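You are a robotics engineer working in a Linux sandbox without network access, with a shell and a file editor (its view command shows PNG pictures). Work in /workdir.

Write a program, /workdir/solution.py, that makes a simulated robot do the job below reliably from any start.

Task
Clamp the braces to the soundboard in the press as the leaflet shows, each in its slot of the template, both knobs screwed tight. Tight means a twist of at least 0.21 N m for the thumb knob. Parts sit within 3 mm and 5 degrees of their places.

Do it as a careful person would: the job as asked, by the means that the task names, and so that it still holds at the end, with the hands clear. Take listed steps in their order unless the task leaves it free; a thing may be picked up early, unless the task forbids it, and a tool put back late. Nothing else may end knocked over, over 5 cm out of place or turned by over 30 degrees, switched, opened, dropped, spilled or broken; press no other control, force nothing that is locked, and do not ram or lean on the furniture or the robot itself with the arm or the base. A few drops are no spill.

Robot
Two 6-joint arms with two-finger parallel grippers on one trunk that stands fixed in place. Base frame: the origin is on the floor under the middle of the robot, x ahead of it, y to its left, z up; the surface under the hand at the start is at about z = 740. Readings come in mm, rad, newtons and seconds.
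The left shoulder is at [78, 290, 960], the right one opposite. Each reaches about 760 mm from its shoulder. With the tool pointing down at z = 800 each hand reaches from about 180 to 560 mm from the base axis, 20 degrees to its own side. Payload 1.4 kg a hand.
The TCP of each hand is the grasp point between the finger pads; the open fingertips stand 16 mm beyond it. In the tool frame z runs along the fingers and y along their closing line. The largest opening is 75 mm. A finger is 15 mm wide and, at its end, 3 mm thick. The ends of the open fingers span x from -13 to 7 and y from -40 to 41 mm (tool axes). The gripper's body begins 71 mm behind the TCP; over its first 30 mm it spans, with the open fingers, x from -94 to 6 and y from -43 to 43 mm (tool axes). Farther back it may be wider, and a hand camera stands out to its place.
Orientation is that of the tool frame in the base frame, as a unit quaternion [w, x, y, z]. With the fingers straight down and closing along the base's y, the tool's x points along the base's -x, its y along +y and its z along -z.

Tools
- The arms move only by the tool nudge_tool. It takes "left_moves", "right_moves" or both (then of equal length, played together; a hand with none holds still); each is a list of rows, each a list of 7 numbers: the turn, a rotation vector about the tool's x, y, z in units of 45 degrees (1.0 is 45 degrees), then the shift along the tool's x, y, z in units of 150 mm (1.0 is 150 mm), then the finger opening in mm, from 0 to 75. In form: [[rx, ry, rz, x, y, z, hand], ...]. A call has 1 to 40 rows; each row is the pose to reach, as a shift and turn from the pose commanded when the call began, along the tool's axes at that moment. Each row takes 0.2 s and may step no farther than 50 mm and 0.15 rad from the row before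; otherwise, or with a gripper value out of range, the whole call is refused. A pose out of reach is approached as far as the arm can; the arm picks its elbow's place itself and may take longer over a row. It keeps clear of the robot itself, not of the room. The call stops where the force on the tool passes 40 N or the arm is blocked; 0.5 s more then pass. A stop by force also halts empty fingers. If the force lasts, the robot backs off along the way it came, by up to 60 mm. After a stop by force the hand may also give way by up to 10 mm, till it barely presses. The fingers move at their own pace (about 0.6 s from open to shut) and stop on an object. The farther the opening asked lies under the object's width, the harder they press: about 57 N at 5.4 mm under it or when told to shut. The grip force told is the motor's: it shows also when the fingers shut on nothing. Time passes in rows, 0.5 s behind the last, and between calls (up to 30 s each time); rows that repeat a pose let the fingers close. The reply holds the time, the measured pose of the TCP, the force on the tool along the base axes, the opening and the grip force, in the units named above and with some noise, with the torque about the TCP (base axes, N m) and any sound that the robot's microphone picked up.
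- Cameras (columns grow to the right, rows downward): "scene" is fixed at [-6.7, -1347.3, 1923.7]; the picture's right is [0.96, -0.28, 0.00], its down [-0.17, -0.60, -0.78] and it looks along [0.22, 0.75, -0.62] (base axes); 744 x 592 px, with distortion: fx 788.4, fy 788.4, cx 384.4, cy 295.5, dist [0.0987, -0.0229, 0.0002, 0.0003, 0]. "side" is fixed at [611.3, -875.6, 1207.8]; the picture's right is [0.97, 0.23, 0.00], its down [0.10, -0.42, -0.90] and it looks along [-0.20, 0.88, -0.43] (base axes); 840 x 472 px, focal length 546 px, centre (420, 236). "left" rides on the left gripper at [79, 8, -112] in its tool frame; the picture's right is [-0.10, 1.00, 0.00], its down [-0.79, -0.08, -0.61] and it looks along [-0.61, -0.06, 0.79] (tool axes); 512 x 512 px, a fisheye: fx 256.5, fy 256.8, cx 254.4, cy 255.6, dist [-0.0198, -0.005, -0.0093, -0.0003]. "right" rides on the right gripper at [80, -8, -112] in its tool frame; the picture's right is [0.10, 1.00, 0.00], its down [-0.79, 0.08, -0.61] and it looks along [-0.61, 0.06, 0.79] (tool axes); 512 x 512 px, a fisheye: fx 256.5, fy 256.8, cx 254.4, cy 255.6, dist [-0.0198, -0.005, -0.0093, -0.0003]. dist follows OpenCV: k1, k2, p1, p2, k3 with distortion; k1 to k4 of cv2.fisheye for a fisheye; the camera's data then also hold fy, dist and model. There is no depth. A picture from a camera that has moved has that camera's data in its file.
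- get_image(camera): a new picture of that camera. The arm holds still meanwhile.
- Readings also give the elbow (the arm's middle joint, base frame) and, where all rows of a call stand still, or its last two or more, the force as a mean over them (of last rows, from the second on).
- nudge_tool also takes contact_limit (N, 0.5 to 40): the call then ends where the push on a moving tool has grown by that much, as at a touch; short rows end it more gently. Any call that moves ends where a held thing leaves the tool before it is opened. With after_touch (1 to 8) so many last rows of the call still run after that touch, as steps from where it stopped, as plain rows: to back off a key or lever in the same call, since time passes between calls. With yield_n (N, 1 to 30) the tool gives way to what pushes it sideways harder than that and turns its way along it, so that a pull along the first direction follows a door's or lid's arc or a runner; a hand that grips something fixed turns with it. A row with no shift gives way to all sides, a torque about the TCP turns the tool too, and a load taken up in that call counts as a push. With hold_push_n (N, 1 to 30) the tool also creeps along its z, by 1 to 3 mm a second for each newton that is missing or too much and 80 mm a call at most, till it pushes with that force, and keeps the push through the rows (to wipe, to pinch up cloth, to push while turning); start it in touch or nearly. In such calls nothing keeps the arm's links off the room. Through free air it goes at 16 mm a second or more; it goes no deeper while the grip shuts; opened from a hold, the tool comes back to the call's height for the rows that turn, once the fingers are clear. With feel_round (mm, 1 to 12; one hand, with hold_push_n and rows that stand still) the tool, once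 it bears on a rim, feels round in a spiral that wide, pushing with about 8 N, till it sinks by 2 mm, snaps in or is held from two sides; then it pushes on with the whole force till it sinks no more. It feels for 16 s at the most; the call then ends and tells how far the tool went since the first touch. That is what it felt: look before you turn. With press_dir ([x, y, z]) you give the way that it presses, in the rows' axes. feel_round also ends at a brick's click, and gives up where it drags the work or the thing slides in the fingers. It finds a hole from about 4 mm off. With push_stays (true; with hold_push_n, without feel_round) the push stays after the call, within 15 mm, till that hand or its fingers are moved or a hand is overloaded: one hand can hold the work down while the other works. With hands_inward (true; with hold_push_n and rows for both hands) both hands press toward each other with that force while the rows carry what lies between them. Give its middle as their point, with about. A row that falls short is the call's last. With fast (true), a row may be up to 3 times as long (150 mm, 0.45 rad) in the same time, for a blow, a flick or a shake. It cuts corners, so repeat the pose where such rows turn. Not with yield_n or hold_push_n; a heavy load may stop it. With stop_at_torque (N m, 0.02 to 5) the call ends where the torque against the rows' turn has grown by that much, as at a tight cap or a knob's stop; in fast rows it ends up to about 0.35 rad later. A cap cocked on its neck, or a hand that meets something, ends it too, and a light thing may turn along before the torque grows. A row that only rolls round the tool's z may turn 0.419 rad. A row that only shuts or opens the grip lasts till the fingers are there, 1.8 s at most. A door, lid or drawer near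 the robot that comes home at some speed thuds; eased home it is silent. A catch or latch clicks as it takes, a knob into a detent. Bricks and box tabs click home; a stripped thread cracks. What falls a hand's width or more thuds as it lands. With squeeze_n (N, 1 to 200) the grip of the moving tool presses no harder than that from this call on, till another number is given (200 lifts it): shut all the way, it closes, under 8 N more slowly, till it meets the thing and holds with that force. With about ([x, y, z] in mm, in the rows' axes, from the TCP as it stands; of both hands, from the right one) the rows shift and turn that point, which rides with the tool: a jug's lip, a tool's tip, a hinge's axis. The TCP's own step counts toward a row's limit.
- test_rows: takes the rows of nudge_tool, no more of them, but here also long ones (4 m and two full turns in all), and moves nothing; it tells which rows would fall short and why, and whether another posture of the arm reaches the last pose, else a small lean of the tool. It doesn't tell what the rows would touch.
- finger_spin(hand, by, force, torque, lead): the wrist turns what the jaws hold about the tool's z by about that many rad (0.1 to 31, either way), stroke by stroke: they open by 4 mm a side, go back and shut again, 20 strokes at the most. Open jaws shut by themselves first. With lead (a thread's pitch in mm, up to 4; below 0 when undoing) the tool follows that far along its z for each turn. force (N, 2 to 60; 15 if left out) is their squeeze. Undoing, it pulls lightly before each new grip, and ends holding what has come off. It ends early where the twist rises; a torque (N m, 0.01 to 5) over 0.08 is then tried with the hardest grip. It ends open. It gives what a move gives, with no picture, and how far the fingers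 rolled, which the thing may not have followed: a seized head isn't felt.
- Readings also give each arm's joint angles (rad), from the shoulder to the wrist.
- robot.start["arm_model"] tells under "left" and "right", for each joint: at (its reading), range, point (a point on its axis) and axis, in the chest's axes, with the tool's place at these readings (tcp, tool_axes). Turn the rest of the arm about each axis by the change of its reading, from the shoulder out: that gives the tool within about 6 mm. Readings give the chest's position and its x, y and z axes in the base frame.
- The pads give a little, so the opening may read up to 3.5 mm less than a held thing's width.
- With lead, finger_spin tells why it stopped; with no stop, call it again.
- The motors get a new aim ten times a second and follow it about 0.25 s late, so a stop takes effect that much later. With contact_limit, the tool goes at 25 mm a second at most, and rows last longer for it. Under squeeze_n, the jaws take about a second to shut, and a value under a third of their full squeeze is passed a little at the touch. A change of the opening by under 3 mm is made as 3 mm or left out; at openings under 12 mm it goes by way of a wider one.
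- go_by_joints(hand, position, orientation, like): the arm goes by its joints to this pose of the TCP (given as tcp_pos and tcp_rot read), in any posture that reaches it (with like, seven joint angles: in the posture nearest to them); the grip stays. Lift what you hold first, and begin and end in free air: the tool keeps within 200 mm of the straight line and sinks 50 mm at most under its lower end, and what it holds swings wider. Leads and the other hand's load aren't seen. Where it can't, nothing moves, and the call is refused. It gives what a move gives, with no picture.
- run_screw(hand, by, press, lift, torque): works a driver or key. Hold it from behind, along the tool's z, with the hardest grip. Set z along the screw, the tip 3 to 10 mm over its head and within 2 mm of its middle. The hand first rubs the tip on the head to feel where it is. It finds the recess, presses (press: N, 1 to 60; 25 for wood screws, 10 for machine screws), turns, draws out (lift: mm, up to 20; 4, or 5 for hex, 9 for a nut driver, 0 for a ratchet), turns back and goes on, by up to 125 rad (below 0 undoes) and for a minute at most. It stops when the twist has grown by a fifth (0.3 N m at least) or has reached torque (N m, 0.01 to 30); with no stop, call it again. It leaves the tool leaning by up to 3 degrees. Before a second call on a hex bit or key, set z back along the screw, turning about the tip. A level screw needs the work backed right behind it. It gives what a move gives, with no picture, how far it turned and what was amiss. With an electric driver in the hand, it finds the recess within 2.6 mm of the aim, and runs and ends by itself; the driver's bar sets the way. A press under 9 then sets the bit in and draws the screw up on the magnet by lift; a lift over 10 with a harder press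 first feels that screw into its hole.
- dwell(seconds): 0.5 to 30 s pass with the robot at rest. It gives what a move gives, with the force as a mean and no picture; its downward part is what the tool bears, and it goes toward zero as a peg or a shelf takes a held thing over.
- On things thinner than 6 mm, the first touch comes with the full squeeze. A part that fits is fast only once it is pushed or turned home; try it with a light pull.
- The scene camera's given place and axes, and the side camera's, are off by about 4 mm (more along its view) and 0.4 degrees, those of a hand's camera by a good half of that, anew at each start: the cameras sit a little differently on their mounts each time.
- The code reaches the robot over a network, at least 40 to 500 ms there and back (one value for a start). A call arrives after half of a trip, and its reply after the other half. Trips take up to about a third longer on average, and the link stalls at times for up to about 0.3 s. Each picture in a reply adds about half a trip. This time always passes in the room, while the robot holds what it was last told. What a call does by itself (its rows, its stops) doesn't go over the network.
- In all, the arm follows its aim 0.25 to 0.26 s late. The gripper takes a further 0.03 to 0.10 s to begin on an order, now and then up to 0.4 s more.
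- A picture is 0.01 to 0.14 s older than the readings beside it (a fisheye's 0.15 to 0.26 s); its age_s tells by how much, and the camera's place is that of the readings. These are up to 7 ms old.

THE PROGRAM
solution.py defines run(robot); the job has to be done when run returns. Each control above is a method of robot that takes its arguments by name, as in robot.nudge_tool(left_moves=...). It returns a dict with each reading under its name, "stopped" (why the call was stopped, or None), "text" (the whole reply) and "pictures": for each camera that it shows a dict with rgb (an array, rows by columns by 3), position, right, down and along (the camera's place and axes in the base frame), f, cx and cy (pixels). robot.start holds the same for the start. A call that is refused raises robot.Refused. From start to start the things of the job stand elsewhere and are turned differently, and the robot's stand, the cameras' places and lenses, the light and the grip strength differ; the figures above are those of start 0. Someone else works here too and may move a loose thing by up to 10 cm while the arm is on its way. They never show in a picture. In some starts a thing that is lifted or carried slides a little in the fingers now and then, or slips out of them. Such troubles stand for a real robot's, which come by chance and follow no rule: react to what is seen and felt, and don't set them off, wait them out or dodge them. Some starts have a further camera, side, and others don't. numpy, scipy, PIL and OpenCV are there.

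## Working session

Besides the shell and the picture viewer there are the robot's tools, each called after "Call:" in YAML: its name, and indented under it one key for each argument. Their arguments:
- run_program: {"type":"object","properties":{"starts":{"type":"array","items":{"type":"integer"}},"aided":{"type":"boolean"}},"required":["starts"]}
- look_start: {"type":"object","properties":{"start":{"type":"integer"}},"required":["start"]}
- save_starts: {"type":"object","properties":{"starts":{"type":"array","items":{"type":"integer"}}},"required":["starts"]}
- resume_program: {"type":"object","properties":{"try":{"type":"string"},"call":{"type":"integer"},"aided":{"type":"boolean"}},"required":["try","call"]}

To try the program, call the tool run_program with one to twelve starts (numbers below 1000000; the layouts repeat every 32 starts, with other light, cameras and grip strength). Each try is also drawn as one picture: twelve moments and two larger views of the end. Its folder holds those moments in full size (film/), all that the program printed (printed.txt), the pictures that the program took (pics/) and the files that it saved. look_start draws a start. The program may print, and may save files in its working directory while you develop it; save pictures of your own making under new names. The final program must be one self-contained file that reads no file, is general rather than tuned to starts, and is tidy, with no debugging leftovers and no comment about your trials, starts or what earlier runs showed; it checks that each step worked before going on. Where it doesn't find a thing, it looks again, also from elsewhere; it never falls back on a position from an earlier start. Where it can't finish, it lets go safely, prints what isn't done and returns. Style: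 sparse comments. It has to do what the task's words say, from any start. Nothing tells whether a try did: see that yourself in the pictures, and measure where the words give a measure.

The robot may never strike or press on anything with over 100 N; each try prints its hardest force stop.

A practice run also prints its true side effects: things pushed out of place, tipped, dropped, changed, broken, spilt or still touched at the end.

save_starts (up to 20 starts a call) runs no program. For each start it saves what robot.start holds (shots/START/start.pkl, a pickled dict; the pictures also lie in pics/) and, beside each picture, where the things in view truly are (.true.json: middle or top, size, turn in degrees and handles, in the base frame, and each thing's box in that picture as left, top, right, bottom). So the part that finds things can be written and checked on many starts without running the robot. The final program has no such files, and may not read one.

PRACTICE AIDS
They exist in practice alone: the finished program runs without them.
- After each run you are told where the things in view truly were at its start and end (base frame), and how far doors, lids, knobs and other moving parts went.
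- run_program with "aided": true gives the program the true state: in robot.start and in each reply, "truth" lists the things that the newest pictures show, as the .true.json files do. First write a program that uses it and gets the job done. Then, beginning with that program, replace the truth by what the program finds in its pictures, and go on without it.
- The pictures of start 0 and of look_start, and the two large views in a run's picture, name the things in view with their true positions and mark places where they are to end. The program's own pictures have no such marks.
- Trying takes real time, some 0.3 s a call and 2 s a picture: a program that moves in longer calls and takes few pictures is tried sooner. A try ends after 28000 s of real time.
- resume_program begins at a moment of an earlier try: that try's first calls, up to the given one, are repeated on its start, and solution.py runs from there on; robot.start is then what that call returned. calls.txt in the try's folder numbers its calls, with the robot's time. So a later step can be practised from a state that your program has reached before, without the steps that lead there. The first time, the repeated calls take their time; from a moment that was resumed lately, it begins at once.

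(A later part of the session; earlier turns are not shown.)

```bash
cd /workdir && wc -l src/* && cat mk.sh && cat src/a_geom.py src/b_vision.py
```

```text
  194 src/a_geom.py
  188 src/b_vision.py
  162 src/c_shapes.py
  251 src/d_arm.py
  174 src/e_find.py
  182 src/f_bench.py
  151 src/g_plan.py
  305 src/h_hands.py
  303 src/i_job.py
 1910 total
#!/bin/bash
# mk.sh [x7[,more]] [checkpoint]
cd /workdir; cat src/*.py > solution.py
if [ -n "$1" ]; then cat dev/hook.py >> solution.py; for f in ${1//,/ }; do cat dev/$f.py >> solution.py; done; fi
if [ -n "$2" ]; then python3 - "$2" <<'PY'
import sys,zlib,base64,pickle
d=open('runs/'+sys.argv[1],'rb').read(); print('resume at call',pickle.loads(d)[0])
open('solution.py','a').write('\nSTATE = %r\n'%base64.b64encode(zlib.compress(d)))
PY
fi
python3 -m py_compile solution.py && wc -l solution.py
python3 -m pyflakes solution.py 2>/dev/null | head
"""Clamps the braces to the soundboard in the press, guided by the two hand cameras."""
import contextlib
import itertools

import cv2
import numpy as np
from scipy.interpolate import CubicSpline
from scipy.spatial.transform import Rotation

DEG = np.pi / 180
TABLE = 740.0
UP = np.array([0.0, 0.0, 1.0])


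class Trouble(Exception):
    """A step that did not work out."""


# Geometry

def unit(v):
    v = np.asarray(v, float)
    return v / np.linalg.norm(v, axis=-1, keepdims=True)


def rot(v):
    return cv2.Rodrigues(np.array(v, float))[0]


def rvec(R):
    return Rotation.from_matrix(R).as_rotvec()


def rx(a):
    c, s = np.cos(a), np.sin(a)
    return np.array([[1, 0, 0], [0, c, -s], [0, s, c]])


def ry(a):
    c, s = np.cos(a), np.sin(a)
    return np.array([[c, 0, s], [0, 1, 0], [-s, 0, c]])


def rz(a):
    c, s = np.cos(a), np.sin(a)
    return np.array([[c, -s, 0], [s, c, 0], [0, 0, 1]])


def pose(R=None, p=(0, 0, 0)):
    T = np.eye(4)
    if R is not None:
        T[:3, :3] = R
    T[:3, 3] = p
    return T


def shift(x=0.0, y=0.0, z=0.0):
    return pose(None, (x, y, z))


def flat(x=0.0, y=0.0, z=0.0, yaw=0.0):
    return pose(rz(yaw), (x, y, z))


def yaw_of(T):
    return np.arctan2(T[1, 0], T[0, 0])


def tilt_of(T):
    return np.arccos(np.clip(T[2, 2], -1, 1))


def inv(T):
    return pose(T[:3, :3].T, -T[:3, :3].T @ T[:3, 3])


def apply(T, P):
    return np.asarray(P, float) @ T[:3, :3].T + T[:3, 3]


def twist(x):
    return pose(rot(x[:3]), x[3:6])


def untwist(T):
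    return np.r_[rvec(T[:3, :3]), T[:3, 3]]


def adjoint(T):
    """Carries a twist from the frame T to the frame that T is given in."""
    R, p = T[:3, :3], T[:3, 3]
    A = np.zeros((6, 6))
    A[:3, :3] = A[3:, 3:] = R
    A[3:, :3] = np.array([[0, -p[2], p[1]], [p[2], 0, -p[0]], [-p[1], p[0], 0]]) @ R
    return A


def spread(turn, move):
    """Covariance of a twist from deviations in degrees and mm."""
    return np.diag(np.r_[np.ones(3) * turn * DEG, np.ones(3) * move] ** 2)


def carried(cov, T):
    A = adjoint(T)
    return A @ cov @ A.T


def apart(A, B):
    return float(np.linalg.norm(A[:2, 3] - B[:2, 3]))


def rect(a, b, x=0.0, y=0.0, turn=0.0):
    return np.array([[-a, -b], [a, -b], [a, b], [-a, b]]) / 2 @ rz(turn)[:2, :2].T + [x, y]


def circle(r, x=0.0, y=0.0, n=48):
    a = np.arange(n) * 2 * np.pi / n
    return np.c_[x + r * np.cos(a), y + r * np.sin(a)]


def lifted(poly, z):
    return np.c_[poly, np.full(len(poly), z)]


def resample(poly, step, gap=0.0):
    """Points along a closed polygon with their tangents, kept a gap away from its corners."""
    d = np.roll(poly, -1, 0) - poly
    seg = np.linalg.norm(d, axis=1)
    a, tan, seg = poly[seg > 1e-6], unit(d[seg > 1e-6]), seg[seg > 1e-6]
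    ends = np.r_[0, np.cumsum(seg)]
    n = max(1, round(ends[-1] / step))
    s = (np.arange(n) + .5) * ends[-1] / n
    sharp = ends[:-1][(tan * np.roll(tan, 1, 0)).sum(1) < .8]
    if gap and len(sharp):
        s = s[np.abs(s[:, None] - np.r_[sharp, sharp + ends[-1]]).min(1) > gap]
    i = np.searchsorted(ends, s) - 1
    return a[i] + tan[i] * (s - ends[i])[:, None], tan[i]


# Arm kinematics

SIDE = {'left': 1, 'right': -1}
SHOULDER = {hand: np.array([60.0, 300.0 * side, 960.0]) for hand, side in SIDE.items()}
UPPER, FORE, WRIST = 264.0, float(np.hypot(245, 60)), 74.0
CRANK = float(np.arctan2(60, 245))
TOOL = np.array([44.0, 0.0, 166.3])
Q_MIN = np.array([-2.583, -1.536, 0.035, -1.536, 0.035, -2.059]) + .02
Q_MAX = np.array([3.019, 2.059, 3.054, 1.536, 3.107, 2.059]) - .02
Q_MIN[2] = CRANK + .12
DOWN = np.diag([-1.0, 1.0, -1.0])


def chain(hand, q):
    """Tool pose, joint points and joint axes for six joint angles."""
    s = SIDE[hand]
    R = rz(-s * q[0])
    p0 = SHOULDER[hand]
    p1 = p0 + R[:, 0] * 20
    y = R[:, 1]
    R = R @ ry(q[1])
    p2 = p1 + R[:, 2] * UPPER
    R = R @ ry(q[2] - np.pi / 2)
    p3 = p2 + R @ [245, 0, 60]
    R = R @ ry(q[3] - np.pi / 2)
    p4 = p3 - R[:, 2] * WRIST
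    roll = s * R[:, 0]
    R = R @ rx(s * (q[4] - np.pi / 2))
    spin = s * R[:, 2]
    R = R @ rz(s * q[5]) @ DOWN
    return pose(R, p4 + R @ TOOL), np.array([p0, p1, p2, p3, p4, p4]), np.array([-s * UP, y, y, y, roll, spin])


def joints(hand, T):
    """Joint angles for tool poses (any leading axes), and the mm of stretch that the arm has left."""
    s = SIDE[hand]
    R = T[..., :3, :3]
    w = T[..., :3, 3] - R @ TOOL - SHOULDER[hand]
    a = np.arctan2(w[..., 1], w[..., 0])
    c, n = np.cos(a)[..., None], np.sin(a)[..., None]
    out, across = c * R[..., 0, :] + n * R[..., 1, :], c * R[..., 1, :] - n * R[..., 0, :]
    pitch = np.arctan2(-out[..., 2], -R[..., 2, 2])
    roll = np.arcsin(np.clip(across[..., 2], -1, 1))
    spin = np.arctan2(-across[..., 0], across[..., 1])
    u = np.hypot(w[..., 0], w[..., 1]) - 20 + WRIST * np.sin(pitch)
    v = w[..., 2] + WRIST * np.cos(pitch)
    d = np.hypot(u, v)
    bend = np.arccos(np.clip((d * d - UPPER ** 2 - FORE ** 2) / (2 * UPPER * FORE), -1, np.cos(.12)))
    lift = np.arctan2(u, v) - np.arctan2(FORE * np.sin(bend), UPPER + FORE * np.cos(bend))
    q = [-s * a, lift, bend + CRANK, pitch + np.pi - lift - bend - CRANK, np.pi / 2 + s * roll, s * spin]
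    return np.stack(q, -1), UPPER + FORE - d


def screws(points, axes):
    return np.vstack([axes.T, np.cross(points, axes).T])


# Pictures and edges

GAMMA = 1.75


class Picture:
    """A fisheye picture. T is the camera's pose, cov its uncertainty, free the pixels that are not covered."""

    def __init__(self, data, gains=1.0):
        self.img = np.ascontiguousarray(data['rgb'] * gains, np.float32)
        self.f = np.array([data['f'], data['fy']], float)
        self.c = np.array([data['cx'], data['cy']], float)
        self.k = np.array(data['dist'], float)
        h, w = self.img.shape[:2]
        self.free = (np.hypot(*np.meshgrid(np.arange(w) - self.c[0], np.arange(h) - self.c[1])) < 1.02 * self.f[0]).astype(np.uint8)
        self.T, self.cov = np.eye(4), np.zeros((6, 6))

    def stretch(self, angle):
        u, k = np.minimum(angle, 1.3) ** 2, self.k
        return 1 + u * (k[0] + u * (k[1] + u * (k[2] + u * k[3])))

    def lens(self, P):
        r = np.hypot(P[:, 0], P[:, 1]) + 1e-9
        angle = np.arctan2(r, P[:, 2])
        return P[:, :2] * (angle * self.stretch(angle) / r)[:, None] * self.f + self.c

    def project(self, P):
        return self.lens(apply(inv(self.T), np.reshape(P, (-1, 3))))

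    def on_plane(self, uv, z):
        d = (np.reshape(uv, (-1, 2)) - self.c) / self.f
        angle = r = np.hypot(d[:, 0], d[:, 1]) + 1e-9
        for _ in range(5):
            angle = r / self.stretch(angle)
        ray = np.c_[d * (np.sin(angle) / r)[:, None], np.cos(angle)] @ self.T[:3, :3].T
        return self.T[:3, 3] + ray * ((z - self.T[2, 3]) / np.minimum(ray[:, 2], -1e-3))[:, None]

    def sample(self, uv, img=None, mode=cv2.INTER_LINEAR):
        uv = np.asarray(uv, np.float32)
        return cv2.remap(self.img if img is None else img, uv[..., 0], uv[..., 1], mode)

    def ortho(self, T, xs, ys):
        """Colours on a grid in the plane of T, and where they are seen."""
        X, Y = np.meshgrid(xs, ys)
        uv = self.project(apply(T, np.c_[X.ravel(), Y.ravel(), np.zeros(X.size)])).reshape(*X.shape, 2)
        return self.sample(uv), self.sample(uv, self.free, cv2.INTER_NEAREST) > 0

    def shadow(self, lumps, C, grow=0):
        """The pixels covered by convex lumps of points that lie at C in the camera's frame."""
        mask = np.zeros_like(self.free)
        for points in lumps:
            uv = np.clip(self.lens(apply(C, points)), -900, 1400)
            cv2.fillConvexPoly(mask, cv2.convexHull(np.round(uv * 8).astype(np.int32)), 1, shift=3)
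        return cv2.dilate(mask, cv2.getStructuringElement(cv2.MORPH_ELLIPSE, (2 * grow + 1,) * 2))

    def without(self, mask):
        pic = object.__new__(Picture)
        pic.__dict__.update(self.__dict__, free=self.free & (mask == 0))
        return pic


class Edges:
    """Points on a body's edges: place, tangent, the normals of both faces, colour step and kind."""
    OUTLINE, MARK, LINE = range(3)

    def __init__(self, P, T, N1, N2, w, kind):
        self.P, self.T, self.N1, self.N2, self.w = (np.broadcast_to(np.asarray(a, float), (len(P), 3)) for a in (P, T, N1, N2, w))
        self.kind = np.broadcast_to(kind, len(P))

    def fields(self):
        return self.P, self.T, self.N1, self.N2, self.w, self.kind

    def __add__(self, other):
        return Edges(*map(np.concatenate, zip(self.fields(), other.fields())))

    def __getitem__(self, keep):
        return Edges(*(a[keep] for a in self.fields()))

    def raised(self, z):
        return Edges(self.P + UP * z, *self.fields()[1:])

    def coloured(self, w):
        return Edges(*self.fields()[:4], w, self.kind)


def ring(poly, z, w, kind=Edges.MARK, step=3.0, up=1.0):
    """Edges along a level polygon that has its matter on the left."""
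    p, t = resample(poly, step, 1.0)
    return Edges(lifted(p, z), lifted(t, 0), UP * up, lifted(t[:, ::-1] * [1, -1], 0), w, kind)


def prism(poly, z0, z1, w, step=3.0):
    return ring(poly, z1, w, Edges.OUTLINE, step) + ring(poly, z0, w, Edges.OUTLINE, step, -1.0)


def moulded(poly, profile, w, step):
    """Silhouette edges of a body whose outline is inset by so much at each height."""
    p, t = resample(poly, step, 1.0 + profile[-1][0])
    out = lifted(t[:, ::-1] * [1, -1], 0)
    normals = [-UP] + [out * rise + UP * inward for inward, rise in unit(np.diff(profile, axis=0))] + [UP]
    rings = [Edges(lifted(p, z) - out * inset, lifted(t, 0), a, b, w, Edges.OUTLINE) for (inset, z), a, b in zip(profile, normals, normals[1:])]
    return sum(rings[1:], rings[0])


def stroke(a, b, n, facing, out, w, kind=Edges.MARK):
    return Edges(np.linspace(a, b, n), unit(np.subtract(b, a)), facing, out, w, kind)


def block(a, b, h, foot, w):
    """Edges of an upright block with a chamfer (inset, height) round its foot; its ends get as many points as its sides."""
    edges = [stroke((x, y, foot[1] + 1.2), (x, y, h - 1.5), max(2, int(h / 1.5) - 2), (np.sign(x), 0, 0), (0, np.sign(y), 0), w, Edges.OUTLINE)
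             for x, y in rect(a, b)]
    for k, (length, across, step) in enumerate([(b, a, .7), (a, b, 5)] * 2):
        out, along = rz(k * np.pi / 2).T[:2]
        slope = unit(out * foot[1] - UP * foot[0])
        for inset, z, *faces, kind in ((foot[0], 0, -UP, slope, Edges.OUTLINE), (0, foot[1], slope, out, Edges.OUTLINE), (0, h, UP, out, Edges.MARK)):
            middle, half = out * (across / 2 - inset) + UP * z, along * (length / 2 - 1.2 - inset)
            edges.append(stroke(middle - half, middle + half, int(length / step), *faces, w, kind))
    return sum(edges[1:], edges[0])


def locate(pic, E, C):
    """Indices, pixels, outward normals and pose derivatives of the edges that face the camera."""
    eye = inv(C)[:3, 3] - E.P
    one, two = (eye * E.N1).sum(1) > 0, (eye * E.N2).sum(1) > 0
    X = apply(C, E.P)
    uv = pic.lens(X)
    free = pic.sample(uv[None], pic.free, cv2.INTER_NEAREST)[0] > 0
    idx = np.flatnonzero(np.where(E.kind == Edges.OUTLINE, one != two, one) & free)
    X, uv = X[idx], uv[idx]
    D = np.stack([(pic.lens(X + e) - uv) / .01 for e in np.eye(3) * .01], 2) @ C[:3, :3]
    n = unit(np.einsum('nij,nj->ni', D, E.T[idx])[:, ::-1] * [1, -1] + 1e-12)
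    g = np.einsum('ni,nij->nj', n, D)
    out = E.N2[idx] + E.N1[idx] * (E.kind[idx] == Edges.OUTLINE)[:, None]
    sign = np.where((g * out).sum(1) < 0, -1.0, 1.0)[:, None]
    return idx, uv, n * sign, np.c_[np.cross(E.P[idx], g), g] * sign


def find_edges(pic, uv, n, w, line, reach):
    """Offset along n and strength of the best colour step, or dark line, near each pixel; where w is zero any step counts."""
    s = np.arange(-reach - 1.5, reach + 1.6, .5)
    grid = uv[:, None] + s[None, :, None] * n[:, None]
    along = n[:, None, ::-1] * [1, -1]
    v = sum(pic.sample(grid + k * along) for k in (-1.2, 0, 1.2)) / 3
    if reach < 4:
        level = v.mean(1, keepdims=True) + 5
        v = level * (v / level) ** GAMMA / GAMMA
    v = v[:, :-2] * .25 + v[:, 1:-1] * .5 + v[:, 2:] * .25
    step = np.where(line[:, None, None], v[:, :-4] + v[:, 4:] - 2 * v[:, 2:-2], (v[:, :-4] + v[:, 1:-3] - v[:, 3:-1] - v[:, 4:]) / 2)
    score = np.where(w.any(1)[:, None], np.einsum('nsc,nc->ns', step, w), .6 * np.linalg.norm(step, axis=2))
    s = s[3:-3]
    free = pic.sample(grid[:, 3:-3], pic.free, cv2.INTER_NEAREST) > 0
    peak = np.zeros_like(free)
    peak[:, 1:-1] = (score[:, 1:-1] >= score[:, :-2]) & (score[:, 1:-1] > score[:, 2:]) & free[:, :-2] & free[:, 2:]
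    i = np.arange(len(uv))
    j = np.clip((np.where(peak, score, 0) * np.exp(-(s / reach) ** 2)).argmax(1), 1, len(s) - 2)
    a, b, c = score[i, j - 1], score[i, j], score[i, j + 1]
    return s[j] + .25 * np.clip((a - c) / np.minimum(a - 2 * b + c, -1e-6), -1, 1), np.where(peak[i, j], b, 0)


class Fit:
    """A body's pose C in the camera's frame, found from its edges; cov is the doubt about the guess, in the body's frame."""

    def __init__(self, pic, E, guess, cov, reach=None):
        self.C, self.info, self.cov, self.good, self.share = guess, np.zeros((6, 6)), cov, 0, 0.0
        prior = np.linalg.inv(cov)
        idx, uv, n, J = locate(pic, E, guess)
        if len(idx) < 8:
            return
        if reach is None:
            reach = min(36, 2.5 * np.sqrt(np.einsum('ni,ij,nj->n', J, cov, J).mean()))
        for reach in [r for r in (36, 25, 16, 10, 6, 4) if r < reach * 1.3] + [3, 2]:
            idx, uv, n, J = locate(pic, E, self.C)
            if len(idx) < 8:
                return
            off, strength = find_edges(pic, uv, n, E.w[idx], E.kind[idx] == Edges.LINE, reach)
            so_far, x = untwist(inv(guess) @ self.C), np.zeros(6)
            for soft in (reach * .6, reach * .3, reach * .2, max(reach * .12, .4)):
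                weight = (strength > 3) / (1 + ((off - J @ x) / soft) ** 2) ** 2 / max(soft, .7) ** 2
                info = (J.T * weight) @ J
                x = np.linalg.solve(info + prior, (J.T * weight) @ off - prior @ so_far)
            self.C = self.C @ twist(x)
        good = (strength > 3) & (np.abs(off - J @ x) < .8)
        self.info, self.cov = info, np.linalg.inv(info + prior)
        self.good, self.share = int(good.sum()), float(good.mean())
        self.seen, self.hits, self.strength = idx, good, strength
```

```bash
cd /workdir && cat src/c_shapes.py src/d_arm.py
```

```text
# The gripper

MOUNT = {'left': twist([-0.4965, -0.5479, 1.6022, 79.5, 7.6, -112.1]), 'right': twist([-0.5336, -0.4842, 1.4160, 79.7, -7.8, -112.2])}
FINGER = np.array([[16, -3, 2.6], [6, -12, 4.5], [-12, -29, 8], [-36, -52, 18], [-45, -92, 22], [-71, -92, 25]])  # z, back edge, thickness


def box_points(low, high, step):
    axes = [np.linspace(a, b, max(2, round((b - a) / step) + 1)) for a, b in zip(low, high)]
    P = np.stack(np.meshgrid(*axes), -1).reshape(-1, 3)
    return P[(np.isclose(P, low) | np.isclose(P, high)).any(1)]


def finger_lumps(width):
    lumps = []
    for side in (1, -1):
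        for a, b in zip(FINGER, FINGER[1:]):
            levels = np.linspace(a, b, 4)
            lumps.append(np.array([(x, side * (width / 2 + y), z) for z, back, thick in levels
                                   for x in np.linspace(back, 7, 4) for y in (0, thick)]))
    return lumps


BODY = [box_points((-94, -44, -101), (7, 44, -66), 15), box_points((-75, -30, -190), (-13, 30, -101), 30)]
CAMERA = box_points((66, -22, -138), (98, 22, -107), 15)


def finger_edges(width):
    edges = []
    for side in (1, -1):
        def at(x, y, z):
            return x, side * (width / 2 + y), z
        for a, b, n, out in ((at(6.7, 3.5, 11.5), at(6.7, 7.1, -9), 10, (0, side, 0)), (at(6.7, 11.7, -21.5), at(6.7, 23, -48.5), 10, (0, side, 0)),
                             (at(6.7, .6, 15.2), at(6.7, 1.4, 15.2), 3, UP), (at(-18, 0, -1), at(-38, 1.55, -21.6), 8, (0, -side, 0))):
            edges.append(stroke(a, b, n, (.6, 0, -.8), out, (-.3, -.6, -.1)))
    return sum(edges[1:], edges[0])


def white_balance(pic, hand):
    """Channel gains that take out a hand camera's colour cast, going by the grey of the gripper's body."""
    body = pic.img[cv2.erode(pic.shadow(BODY[:1], inv(MOUNT[hand])), np.ones((25, 25))) & pic.free > 0]
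    grey = body[body.max(1) < 1.6 * np.median(body.max(1))].mean(0)
    return np.array([1.05, 1.0, .92]) * grey[1] / grey


def pointing(heading, tilt=0.0, lean=0.0):
    """Tool axes: fingers down with the camera behind, tipped ahead by tilt and to the left by lean."""
    return rz(heading) @ ry(-tilt) @ rx(lean) @ DOWN


# The things

def eared(a, b, r, tip, half, ear_r):
    """Outline of a plate with round corners and an ear at each end."""
    arc = circle(1, n=24)[:7]
    quarter = np.vstack([[tip - ear_r, half - ear_r] + ear_r * arc, [a, half], [a - r, b - r] + r * arc])
    upper = np.vstack([quarter, quarter[::-1] * [-1, 1]])
    return np.vstack([upper, -upper])


def guitar():
    radii = np.array([118.1, 118.8, 119.3, 118.7, 113.9, 102.7, 84.8, 67.5, 59.6, 55.9, 55.0, 56.1, 59.6, 66.2, 75.1, 86.4, 97.7,
                      107.5, 115.4, 120.7, 122.7, 122.2, 120.5, 119.2, 118.6])
    radii = np.r_[radii, radii[-2::-1]]
    spline = CubicSpline(np.linspace(0, 240, len(radii)), radii, bc_type='periodic')
    return spline(np.arange(240))[:, None] * circle(1, n=240)


def tabbed(body, tip, half):
    upper = body[body[:, 1] > half + 1.5]
    upper = np.vstack([[tip, half], [upper[0, 0], half], upper, [upper[-1, 0], half], [-tip, half]])
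    return np.vstack([upper, upper[::-1] * [1, -1]])


def slices(outline, z0, z1, step=12.0):
    """A plate cut into convex lumps."""
    p = np.vstack([resample(outline, 2.0)[0], outline])
    cuts = np.linspace(p[:, 0].min(), p[:, 0].max(), 2 + int(np.ptp(p[:, 0]) / step))
    strips = [p[(p[:, 0] >= a - 1) & (p[:, 0] <= b + 1)] for a, b in zip(cuts, cuts[1:])]
    return [np.vstack([lifted(s, z0), lifted(s, z1)]) for s in strips]


class Shape:
    """Edges to fit, lumps that hide what is behind, and boxes (x, y, half length, half width, top) to keep clear of."""

    def __init__(self, name, edges, lumps, boxes, outline, top, holes=(), weight=.1, squeeze=30):
        self.name, self.edges, self.lumps, self.boxes = name, edges, lumps, np.array(boxes, float)
        self.outline, self.top, self.holes, self.weight, self.squeeze = outline, top, holes, weight, squeeze
        self.grasps, self.rough = [], []
        self.ends = np.outer([1, -1], [np.clip(outline[:, 0].max(), 20, STUD) if name != 'caul' else STUD, 0, 0])


STUD, STUD_TOP, THREAD_TOP, SHANK_TOP, CAUL_LEVEL, CAUL_TOP = 131.0, 45.0, 35.5, 23.7, 18.0, 28.0
TIGHT = .33  # N m beyond the wrist's friction, well over the .21 that is asked
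FOOT = (1.0, 1.5)  # inset and height of the chamfer round a brace's foot
WOOD, PALE = (1, -1, 0), (.7, -.3, 0)
SOUND_HOLE = circle(23, 46)
HOLES = np.array([(STUD, 0, 0), (-STUD, 0, 0)])
STUD_HOLES = [circle(4.4, STUD), circle(4.4, -STUD)]
STUD_LUMPS = [np.vstack([lifted(hole, 0), lifted(hole, STUD_TOP)]) for hole in STUD_HOLES]
SLOTS = {'cross brace': [flat(88, 0, 0, 90 * DEG), flat(10, 0, 0, 90 * DEG)],
         'fan brace': [flat(-45, -34, 0, 7 * DEG), flat(-45, 0), flat(-45, 34, 0, -7 * DEG)],
         'tail block': [flat(-100, 0, 0, 90 * DEG)]}
SIZES = {'cross brace': (88, 9, 16), 'fan brace': (68, 7, 16), 'tail block': (40, 16, 16)}


def press_shape():
    outline = rect(328, 184)
    edges = ring(rect(327.8, 183.4), -1.25, WOOD, Edges.OUTLINE, 4) + ring(rect(327, 182.7), -21.5, WOOD, Edges.OUTLINE, 4, -1.0)
    edges += ring(circle(23.2, 46), 0, (-.4, -.2, 0)) + ring(guitar(), 0, (.4, .3, 0), Edges.LINE)
    boxes = [(0, 0, 164, 92, 0)] + [(s * x, 0, a, b, top) for s in (1, -1) for x, a, b, top in ((STUD, 4, 4, STUD_TOP), (154, 7, 21, 18))]
    return Shape('press', edges, slices(outline, -21, 0, 40), boxes, outline, 0, [SOUND_HOLE])


def board_shape():
    outline = tabbed(guitar(), 144, 14.1)
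    edges = prism(outline, 0, 2, PALE) + ring(circle(22.9, 46.2)[::-1], 2, (.4, .2, 0), step=2.5)
    for hole in STUD_HOLES:
        edges += ring(hole[::-1], 2, (.5, 0, 0), step=1.5)
    return Shape('soundboard', edges, slices(outline, 0, 2), [(0, 0, 120, 85, 2), (0, 0, 144, 14, 2)], outline, 2, [SOUND_HOLE], .5, 25)


def template_shape():
    outline, bright = eared(112, 60, 12.3, 144, 15, 5), (1, -.7, -.2)
    holes = [SOUND_HOLE] + [rect(SIZES[name][0] + 1.4, SIZES[name][1] + 1.4, *S[:2, 3], yaw_of(S)) for name in SLOTS for S in SLOTS[name]]
    edges = ring(outline, 7, bright)
    for hole in holes + STUD_HOLES:
        edges += ring(hole[::-1], 7, bright, step=2.5)
    return Shape('template', edges, slices(outline, 0, 7), [(0, 0, 112, 60, 7), (0, 0, 144, 15, 7)], outline, 7, holes, 1.8, 55)


def caul_shape():
    handle, haze = rect(171, 21.8), (.8, -.5, .6)
    edges = prism(eared(117.3, 50, 12.2, 160.4, 17, 5), 2.2, 8.8, haze) + moulded(handle, [(0, 12.2), (0, 30.2), (2, 32.2)], (1, -.5, -.5), 2)
    for hole in STUD_HOLES:
        edges += ring(hole[::-1], 9, haze, step=1.5)
    boxes = [(0, 0, 117, 50, 10), (0, 0, 160, 17, 10), (0, 0, 86, 11, 34)]
    return Shape('caul', edges, slices(handle, 10, 34, 30), boxes, handle, 30, weight=3.0, squeeze=55)


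def block_shape(name, a, b, h):
    outline, hue = rect(a, b), (1, -.55, -.1)
    edges = block(a, b, h - .2, FOOT, hue) if h >= b else block(a, b - .8, h - .2, (.1, .3), hue)
    return Shape(name, edges, [np.vstack([lifted(outline, 0), lifted(outline, h)])], [(0, 0, a / 2, b / 2, h)], outline, h, squeeze=40)


def knob_shape():
    outline = circle(15.7, n=12)
    edges = moulded(circle(14.95), [(0, 5.9), (0, 15.3), (1.5, 17)], (.4, -1, .3), 1.5) + ring(circle(4.1)[::-1], 17, (.3, .3, .3), step=1.0)
    return Shape('knob', edges, [np.vstack([lifted(outline, 0), lifted(outline, 17)])], [(0, 0, 14, 14, 17)], outline, 17)


def rest_shape():
    outline = rect(164, 80, -15)
    return Shape('rest', None, slices(outline, 0, 24, 60), [(59, 0, 8, 40, 24), (-89, 0, 8, 40, 24), (-15, 0, 70, 15, 10)], outline, 24)


PRESS, BOARD, TEMPLATE, CAUL, KNOB, REST = press_shape(), board_shape(), template_shape(), caul_shape(), knob_shape(), rest_shape()
UPRIGHT = {name: block_shape(name, a, b, h) for name, (a, b, h) in SIZES.items()}
LYING = {name: block_shape(name, a, h, b) for name, (a, b, h) in SIZES.items() if b < h}
SMALL = [KNOB, *UPRIGHT.values(), *LYING.values()]


# The arms

class Model:
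    """Where a hand truly is: the read chain with a displaced base, joint offsets, sag, gains and a camera mount."""
    DOUBT = np.r_[np.array([1, 1, 2]) * DEG, 8, 8, 8, np.array([2.5] * 5 + [1, 1, 4, 4] + [.2] * 6 + [.2] * 3) * DEG, .7, .7, .7]
    PLAY = np.array([.13, .04, .04, .06, .13, .13]) * DEG

    def __init__(self, hand):
        self.hand, self.mount = hand, MOUNT[hand]
        self.par, self.cov = np.zeros(len(self.DOUBT)), np.diag(self.DOUBT ** 2)

    def load(self, q):
        """Gravity's torque on each joint, roughly."""
        T, p, axes = chain(self.hand, q)
        centres = np.array([(p[1] + p[2]) / 2, (p[2] + p[3]) / 2, p[3], p[4] + 40 * T[:3, 2]])
        masses = np.array([[1.2, 1, .4, 1], [0, 1, .4, 1], [0, 0, 0, 1], [0, 0, 0, 1]]) / 1000
        arms = centres[None] - p[1:5, None]
        return np.r_[0, ((axes[1:5, 1:2] * arms[..., 0] - axes[1:5, 0:1] * arms[..., 1]) * masses).sum(1), 0]

    def terms(self, q):
        return np.c_[np.eye(6)[:, 1:], np.diag(self.load(q))[:, 1:5], np.diag(q - [0, .8, 1.3, .7, 1.57, 0])]

    def base(self):
        return shift(*SHOULDER[self.hand]) @ twist(self.par[:6]) @ shift(*-SHOULDER[self.hand])

    def chain(self, q):
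        T, p, axes = chain(self.hand, q + self.terms(q) @ self.par[6:-6])
        base = self.base()
        return base @ T, screws(apply(base, p), axes @ base[:3, :3].T)

    def tool(self, q):
        return self.chain(q)[0]

    def eye(self):
        return self.mount @ twist(self.par[-6:])

    def camera(self, q):
        """The camera's pose, its derivatives by the parameters, and its scatter from play, as twists in the room."""
        T, S = self.chain(q)
        T = T @ self.eye()
        J = np.c_[adjoint(shift(*SHOULDER[self.hand])), S @ self.terms(q), adjoint(T)]
        return T, J, (S * self.PLAY ** 2) @ S.T + carried(spread(.04, .2), T)

    def solve(self, T):
        """The joint readings at which the tool is at T, or as near as the arm gets."""
        q = np.clip(joints(self.hand, T)[0], Q_MIN, Q_MAX)
        for _ in range(3):
            q = np.clip(joints(self.hand, T @ inv(self.tool(q)) @ chain(self.hand, q)[0])[0], Q_MIN, Q_MAX)
        return q


def calibrate(models, views, press):
    """Fits both arms' models and the press's place to views (hand, joints, fit, z); those with a z only tell level and height."""
    n = len(Model.DOUBT)
    prior = np.diag(np.r_[Model.DOUBT, Model.DOUBT, .3, 100, 100] ** -2.0)
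    for _ in range(3):
        H, g = prior.copy(), -prior @ np.r_[models['left'].par, models['right'].par, 0, 0, 0]
        for hand, q, fit, z in views:
            T, J, scatter = models[hand].camera(q)
            seen = T @ fit.C
            X = press if z is None else flat(*seen[:2, 3], z, yaw_of(seen))
            A = adjoint(inv(X))
            cov = A @ scatter @ A.T + np.linalg.inv(fit.info + np.linalg.inv(spread(20, 200)))
            if z is not None:
                cov += spread(np.array([.15, .15, 60]), [500, 500, .6])
            D = np.zeros((6, 2 * n + 3))
            D[:, (0 if hand == 'left' else n):][:, :n] = A @ J
            D[2:5, -3:] = -np.eye(3) * (z is None)
            r, W = untwist(inv(X) @ seen), np.linalg.inv(cov)
            predicted = cov + A @ J @ models[hand].cov @ J.T @ A.T
            W /= max(1, r @ np.linalg.solve(predicted, r) / 20)
            H += D.T @ W @ D
            g -= D.T @ W @ r
        cov = np.linalg.inv(H)
        x = cov @ g
        for hand, at in (('left', 0), ('right', n)):
            models[hand].par += x[at:at + n]
        press = press @ flat(x[-2], x[-1], 0, x[-3])
    cov = np.linalg.inv(H[:-3, :-3])
    models['left'].cov, models['right'].cov = cov[:n, :n], cov[n:, n:]
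    return press


class Arm:
    """Moves one arm by its joints and leads each of them past its friction."""
    SCATTER = np.array([.1, .16, .26, .2, .13, .13]) * DEG
    FRICTION, LOAD_FRICTION, SAG = np.array([[.49, .47, .69, .57, .76, .64], [0, .97, 0, 3.9, 5, 0], [0, .22, .22, .9, 5.5, 0]]) * DEG
    GIVE = np.array([0, .56, .85, 4.5, 4.6, 4.5]) * DEG / 1000
    SUBSETS = [np.array(s, bool) for s in itertools.product((0, 1), repeat=6)]

    def __init__(self, robot, hand):
        self.robot, self.hand, self.model = robot, hand, Model(hand)
        self.drag, self.bias = np.zeros(6), np.zeros(6)
        self.opening, self.held, self.fingers = 75.0, None, []
        self.gains = white_balance(Picture(robot.start['pictures'][hand]), hand)
        self.note(robot.start)
        self.aim = self.q.copy()

    def note(self, reply):
        q = np.array(reply[self.hand + '_joint angles'], float)[[0, 1, 3, 4, 5, 6]]
        T, points, axes = chain(self.hand, q)
        J = np.cross(axes, T[:3, 3] - points).T
        miss = reply[self.hand + '_tcp_pos'] - T[:3, 3]
        self.q = q + np.linalg.solve(J.T @ J + np.eye(6) * 300 ** 2, J.T @ miss)
        self.width = float(reply[self.hand + '_width'])
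        self.force, self.torque = np.array(reply[self.hand + '_force']), np.array(reply[self.hand + '_ft_torque'])

    def tool(self):
        return self.model.tool(self.q)

    def holds(self):
        return bool(self.held) and self.width > self.held.grasp.span - 5

    def twist_about(self, point):
        """The torque on the tool about the vertical through a point."""
        return self.torque[2] + np.cross(self.tool()[:3, 3] - point, self.force)[2] / 1000

    def anchor(self):
        """Sets the commanded pose to the present one; only in free air."""
        q = np.clip(self.q, Q_MIN, Q_MAX)
        T = chain(self.hand, q)[0]
        x, y, z, w = Rotation.from_matrix(T[:3, :3]).as_quat().tolist()
        self.note(self.robot.go_by_joints(hand=self.hand, position=T[:3, 3].tolist(), orientation=[w, x, y, z], like=np.insert(q, 2, 0).tolist()))
        self.aim = q

    def send(self, aims, pace=1.0, **options):
        """Plays joint aims, with rows in between where a step would be too long."""
        path, last = [], self.aim
        for aim in np.clip(aims, Q_MIN, Q_MAX):
            poses = [chain(self.hand, q)[0] for q in np.linspace(last, aim, 5)]
            steps = np.array([untwist(inv(a) @ b) for a, b in zip(poses, poses[1:])])
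            n = 4 * max(np.linalg.norm(steps[:, :3], axis=1).max() / .135, np.linalg.norm(steps[:, 3:], axis=1).max() / 44) / pace
            path += list(np.linspace(last, aim, int(n) + 2)[1:])
            last = aim
        while path:
            back, rows = inv(chain(self.hand, self.aim)[0]), []
            for q in path[:40]:
                x = untwist(back @ chain(self.hand, q)[0])
                if np.linalg.norm(x[:3]) > 2.9:
                    break
                rows.append([*(x[:3] / (45 * DEG)).tolist(), *(x[3:] / 150).tolist(), float(self.opening)])
            reply = self.robot.nudge_tool(**{self.hand + '_moves': rows}, **options)
            self.note(reply)
            self.aim, path = path[len(rows) - 1], path[len(rows):]
            if reply['stopped'] or 'out of reach' in reply['text']:
                self.aim = self.q.copy()
                raise Trouble(f"the {self.hand} arm was stopped: {reply['stopped'] or 'out of reach'}")

    def led(self, q, way=0):
        """The aim that drags the joints to q while they move the given way, or rests them there."""
        load = self.model.load(q)
        aim = q + way * (self.FRICTION + self.LOAD_FRICTION * np.abs(load) + self.drag) - self.SAG * load + self.bias
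        if self.held:
            T, points, axes = chain(self.hand, q)
            aim += self.GIVE * self.held.shape.weight * np.cross(axes, (T @ self.held.X)[:3, 3] - points)[:, 2]
        return aim

    def leading(self, path):
        """Aims for joint waypoints, with the friction taken up beforehand."""
        aims, last = [], self.q
        for q in path:
            way = np.sign(q - last) * (np.abs(q - last) > .02 * DEG)
            aims += [self.led(last + (q - last) * .02, way), self.led(q, way)]
            last = q
        return aims, way

    def follow(self, path, pace=1.0, learn=True):
        start, (aims, way) = self.q, self.leading(path)
        self.send(aims + [aims[-1], self.led(path[-1])], pace)
        if learn:
            stuck = np.abs(self.q - start) < .3 * np.abs(path[-1] - start)
            miss = np.clip(path[-1] - self.q + .15 * DEG * way * stuck, -.5 * DEG, .5 * DEG)
            self.drag = np.clip(self.drag + .12 * miss * way, -.25 * DEG, .6 * DEG)
            self.bias = np.clip(self.bias + .18 * miss * np.abs(way), -DEG, DEG)

    def relax(self):
        """Stops pushing on whatever is in the way."""
        self.send([self.led(self.q)] * 2)

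    def line(self, T, step=25.0):
        start = self.tool()
        turn, move = rvec(T[:3, :3] @ start[:3, :3].T), T[:3, 3] - start[:3, 3]
        n = 1 + int(max(np.linalg.norm(move) / step, np.linalg.norm(turn) / .2))
        return [self.model.solve(pose(rot(turn * k / n) @ start[:3, :3], start[:3, 3] + move * k / n)) for k in range(1, n + 1)]

    def rise(self, height, pace=.25):
        self.follow(self.line(shift(z=height) @ self.tool()), pace)

    def dipped(self, q, depth):
        """The joint angles that put the tool lower by the shoulder alone."""
        T, S = self.model.chain(q)
        return q - np.eye(6)[1] * depth / (adjoint(shift(*-T[:3, 3])) @ S)[5, 1]

    def motion(self, points):
        """Where points of the tool's frame are, how they move with the joints, and how the tool turns."""
        T, S = self.model.chain(self.q)
        P = apply(T, points)
        return P, np.stack([S[3:] + np.cross(S[:3].T, p).T for p in P]), S[:3]

    def mend(self, measure, within, tries):
        """Creeps, by the joints that do it best, till the error is small; measure gives it with its derivative."""
        for k in range(tries):
            error, J = measure()
            if np.linalg.norm(error) < within * (1 + .6 * k / tries):
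                break
            options = []
            for use in self.SUBSETS[1:]:
                step = np.zeros(6)
                step[use] = np.linalg.solve(J[:, use].T @ J[:, use] + np.eye(use.sum()) * 60, J[:, use].T @ error)
                step = np.clip(self.q + step, Q_MIN, Q_MAX) - self.q
                options.append((np.sum((error - J @ step) ** 2) + .6 * np.sum((J[:, use] * self.SCATTER[use]) ** 2), step))
            left, step = min(options, key=lambda o: o[0])
            if left > error @ error:
                break
            self.follow([self.q + step], .3)

    def settle(self, goal, within=1.0, weights=(.4, .4, .5, 1, 1, .8), tries=4):
        """Brings the fingertips to their place; the weights are per degree and per mm."""
        tip, W = np.array([[0, 0, 12.0]]), np.asarray(weights) / [DEG, DEG, DEG, 1, 1, 1]

        def measure():
            P, J, turn = self.motion(tip)
            return W * np.r_[rvec(goal[:3, :3] @ self.tool()[:3, :3].T), (apply(goal, tip) - P)[0]], W[:, None] * np.vstack([turn, J[0]])

        self.mend(measure, within, tries)

    def grip(self, opening, **options):
        self.opening = float(np.clip(opening, 0, 75))
        self.send([self.led(self.q)] * 2, **options)

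    def look(self):
        """A picture from this hand's camera, with the gripper masked."""
        pic = Picture(self.robot.get_image(camera=self.hand)['pictures'][self.hand], self.gains)
        pic.q, pic.hand = self.q.copy(), self.hand
        if self.width > 70 and len(self.fingers) < 7:
            self.learn_mount(pic)
        self.place_camera(pic)
        return pic.without(pic.shadow(finger_lumps(self.width) + BODY, inv(self.model.mount), 2))

    def place_camera(self, pic):
        pic.T, J, scatter = self.model.camera(pic.q)
        pic.cov = J @ self.model.cov @ J.T + scatter

    def learn_mount(self, pic):
        mount = MOUNT[self.hand]
        fit = Fit(pic, finger_edges(self.width), inv(mount), carried(spread(.2, 1.7), mount))
        if fit.share > .7:
            self.fingers.append(untwist(mount @ fit.C))
            self.model.mount = inv(twist(np.median(self.fingers, 0))) @ mount
```

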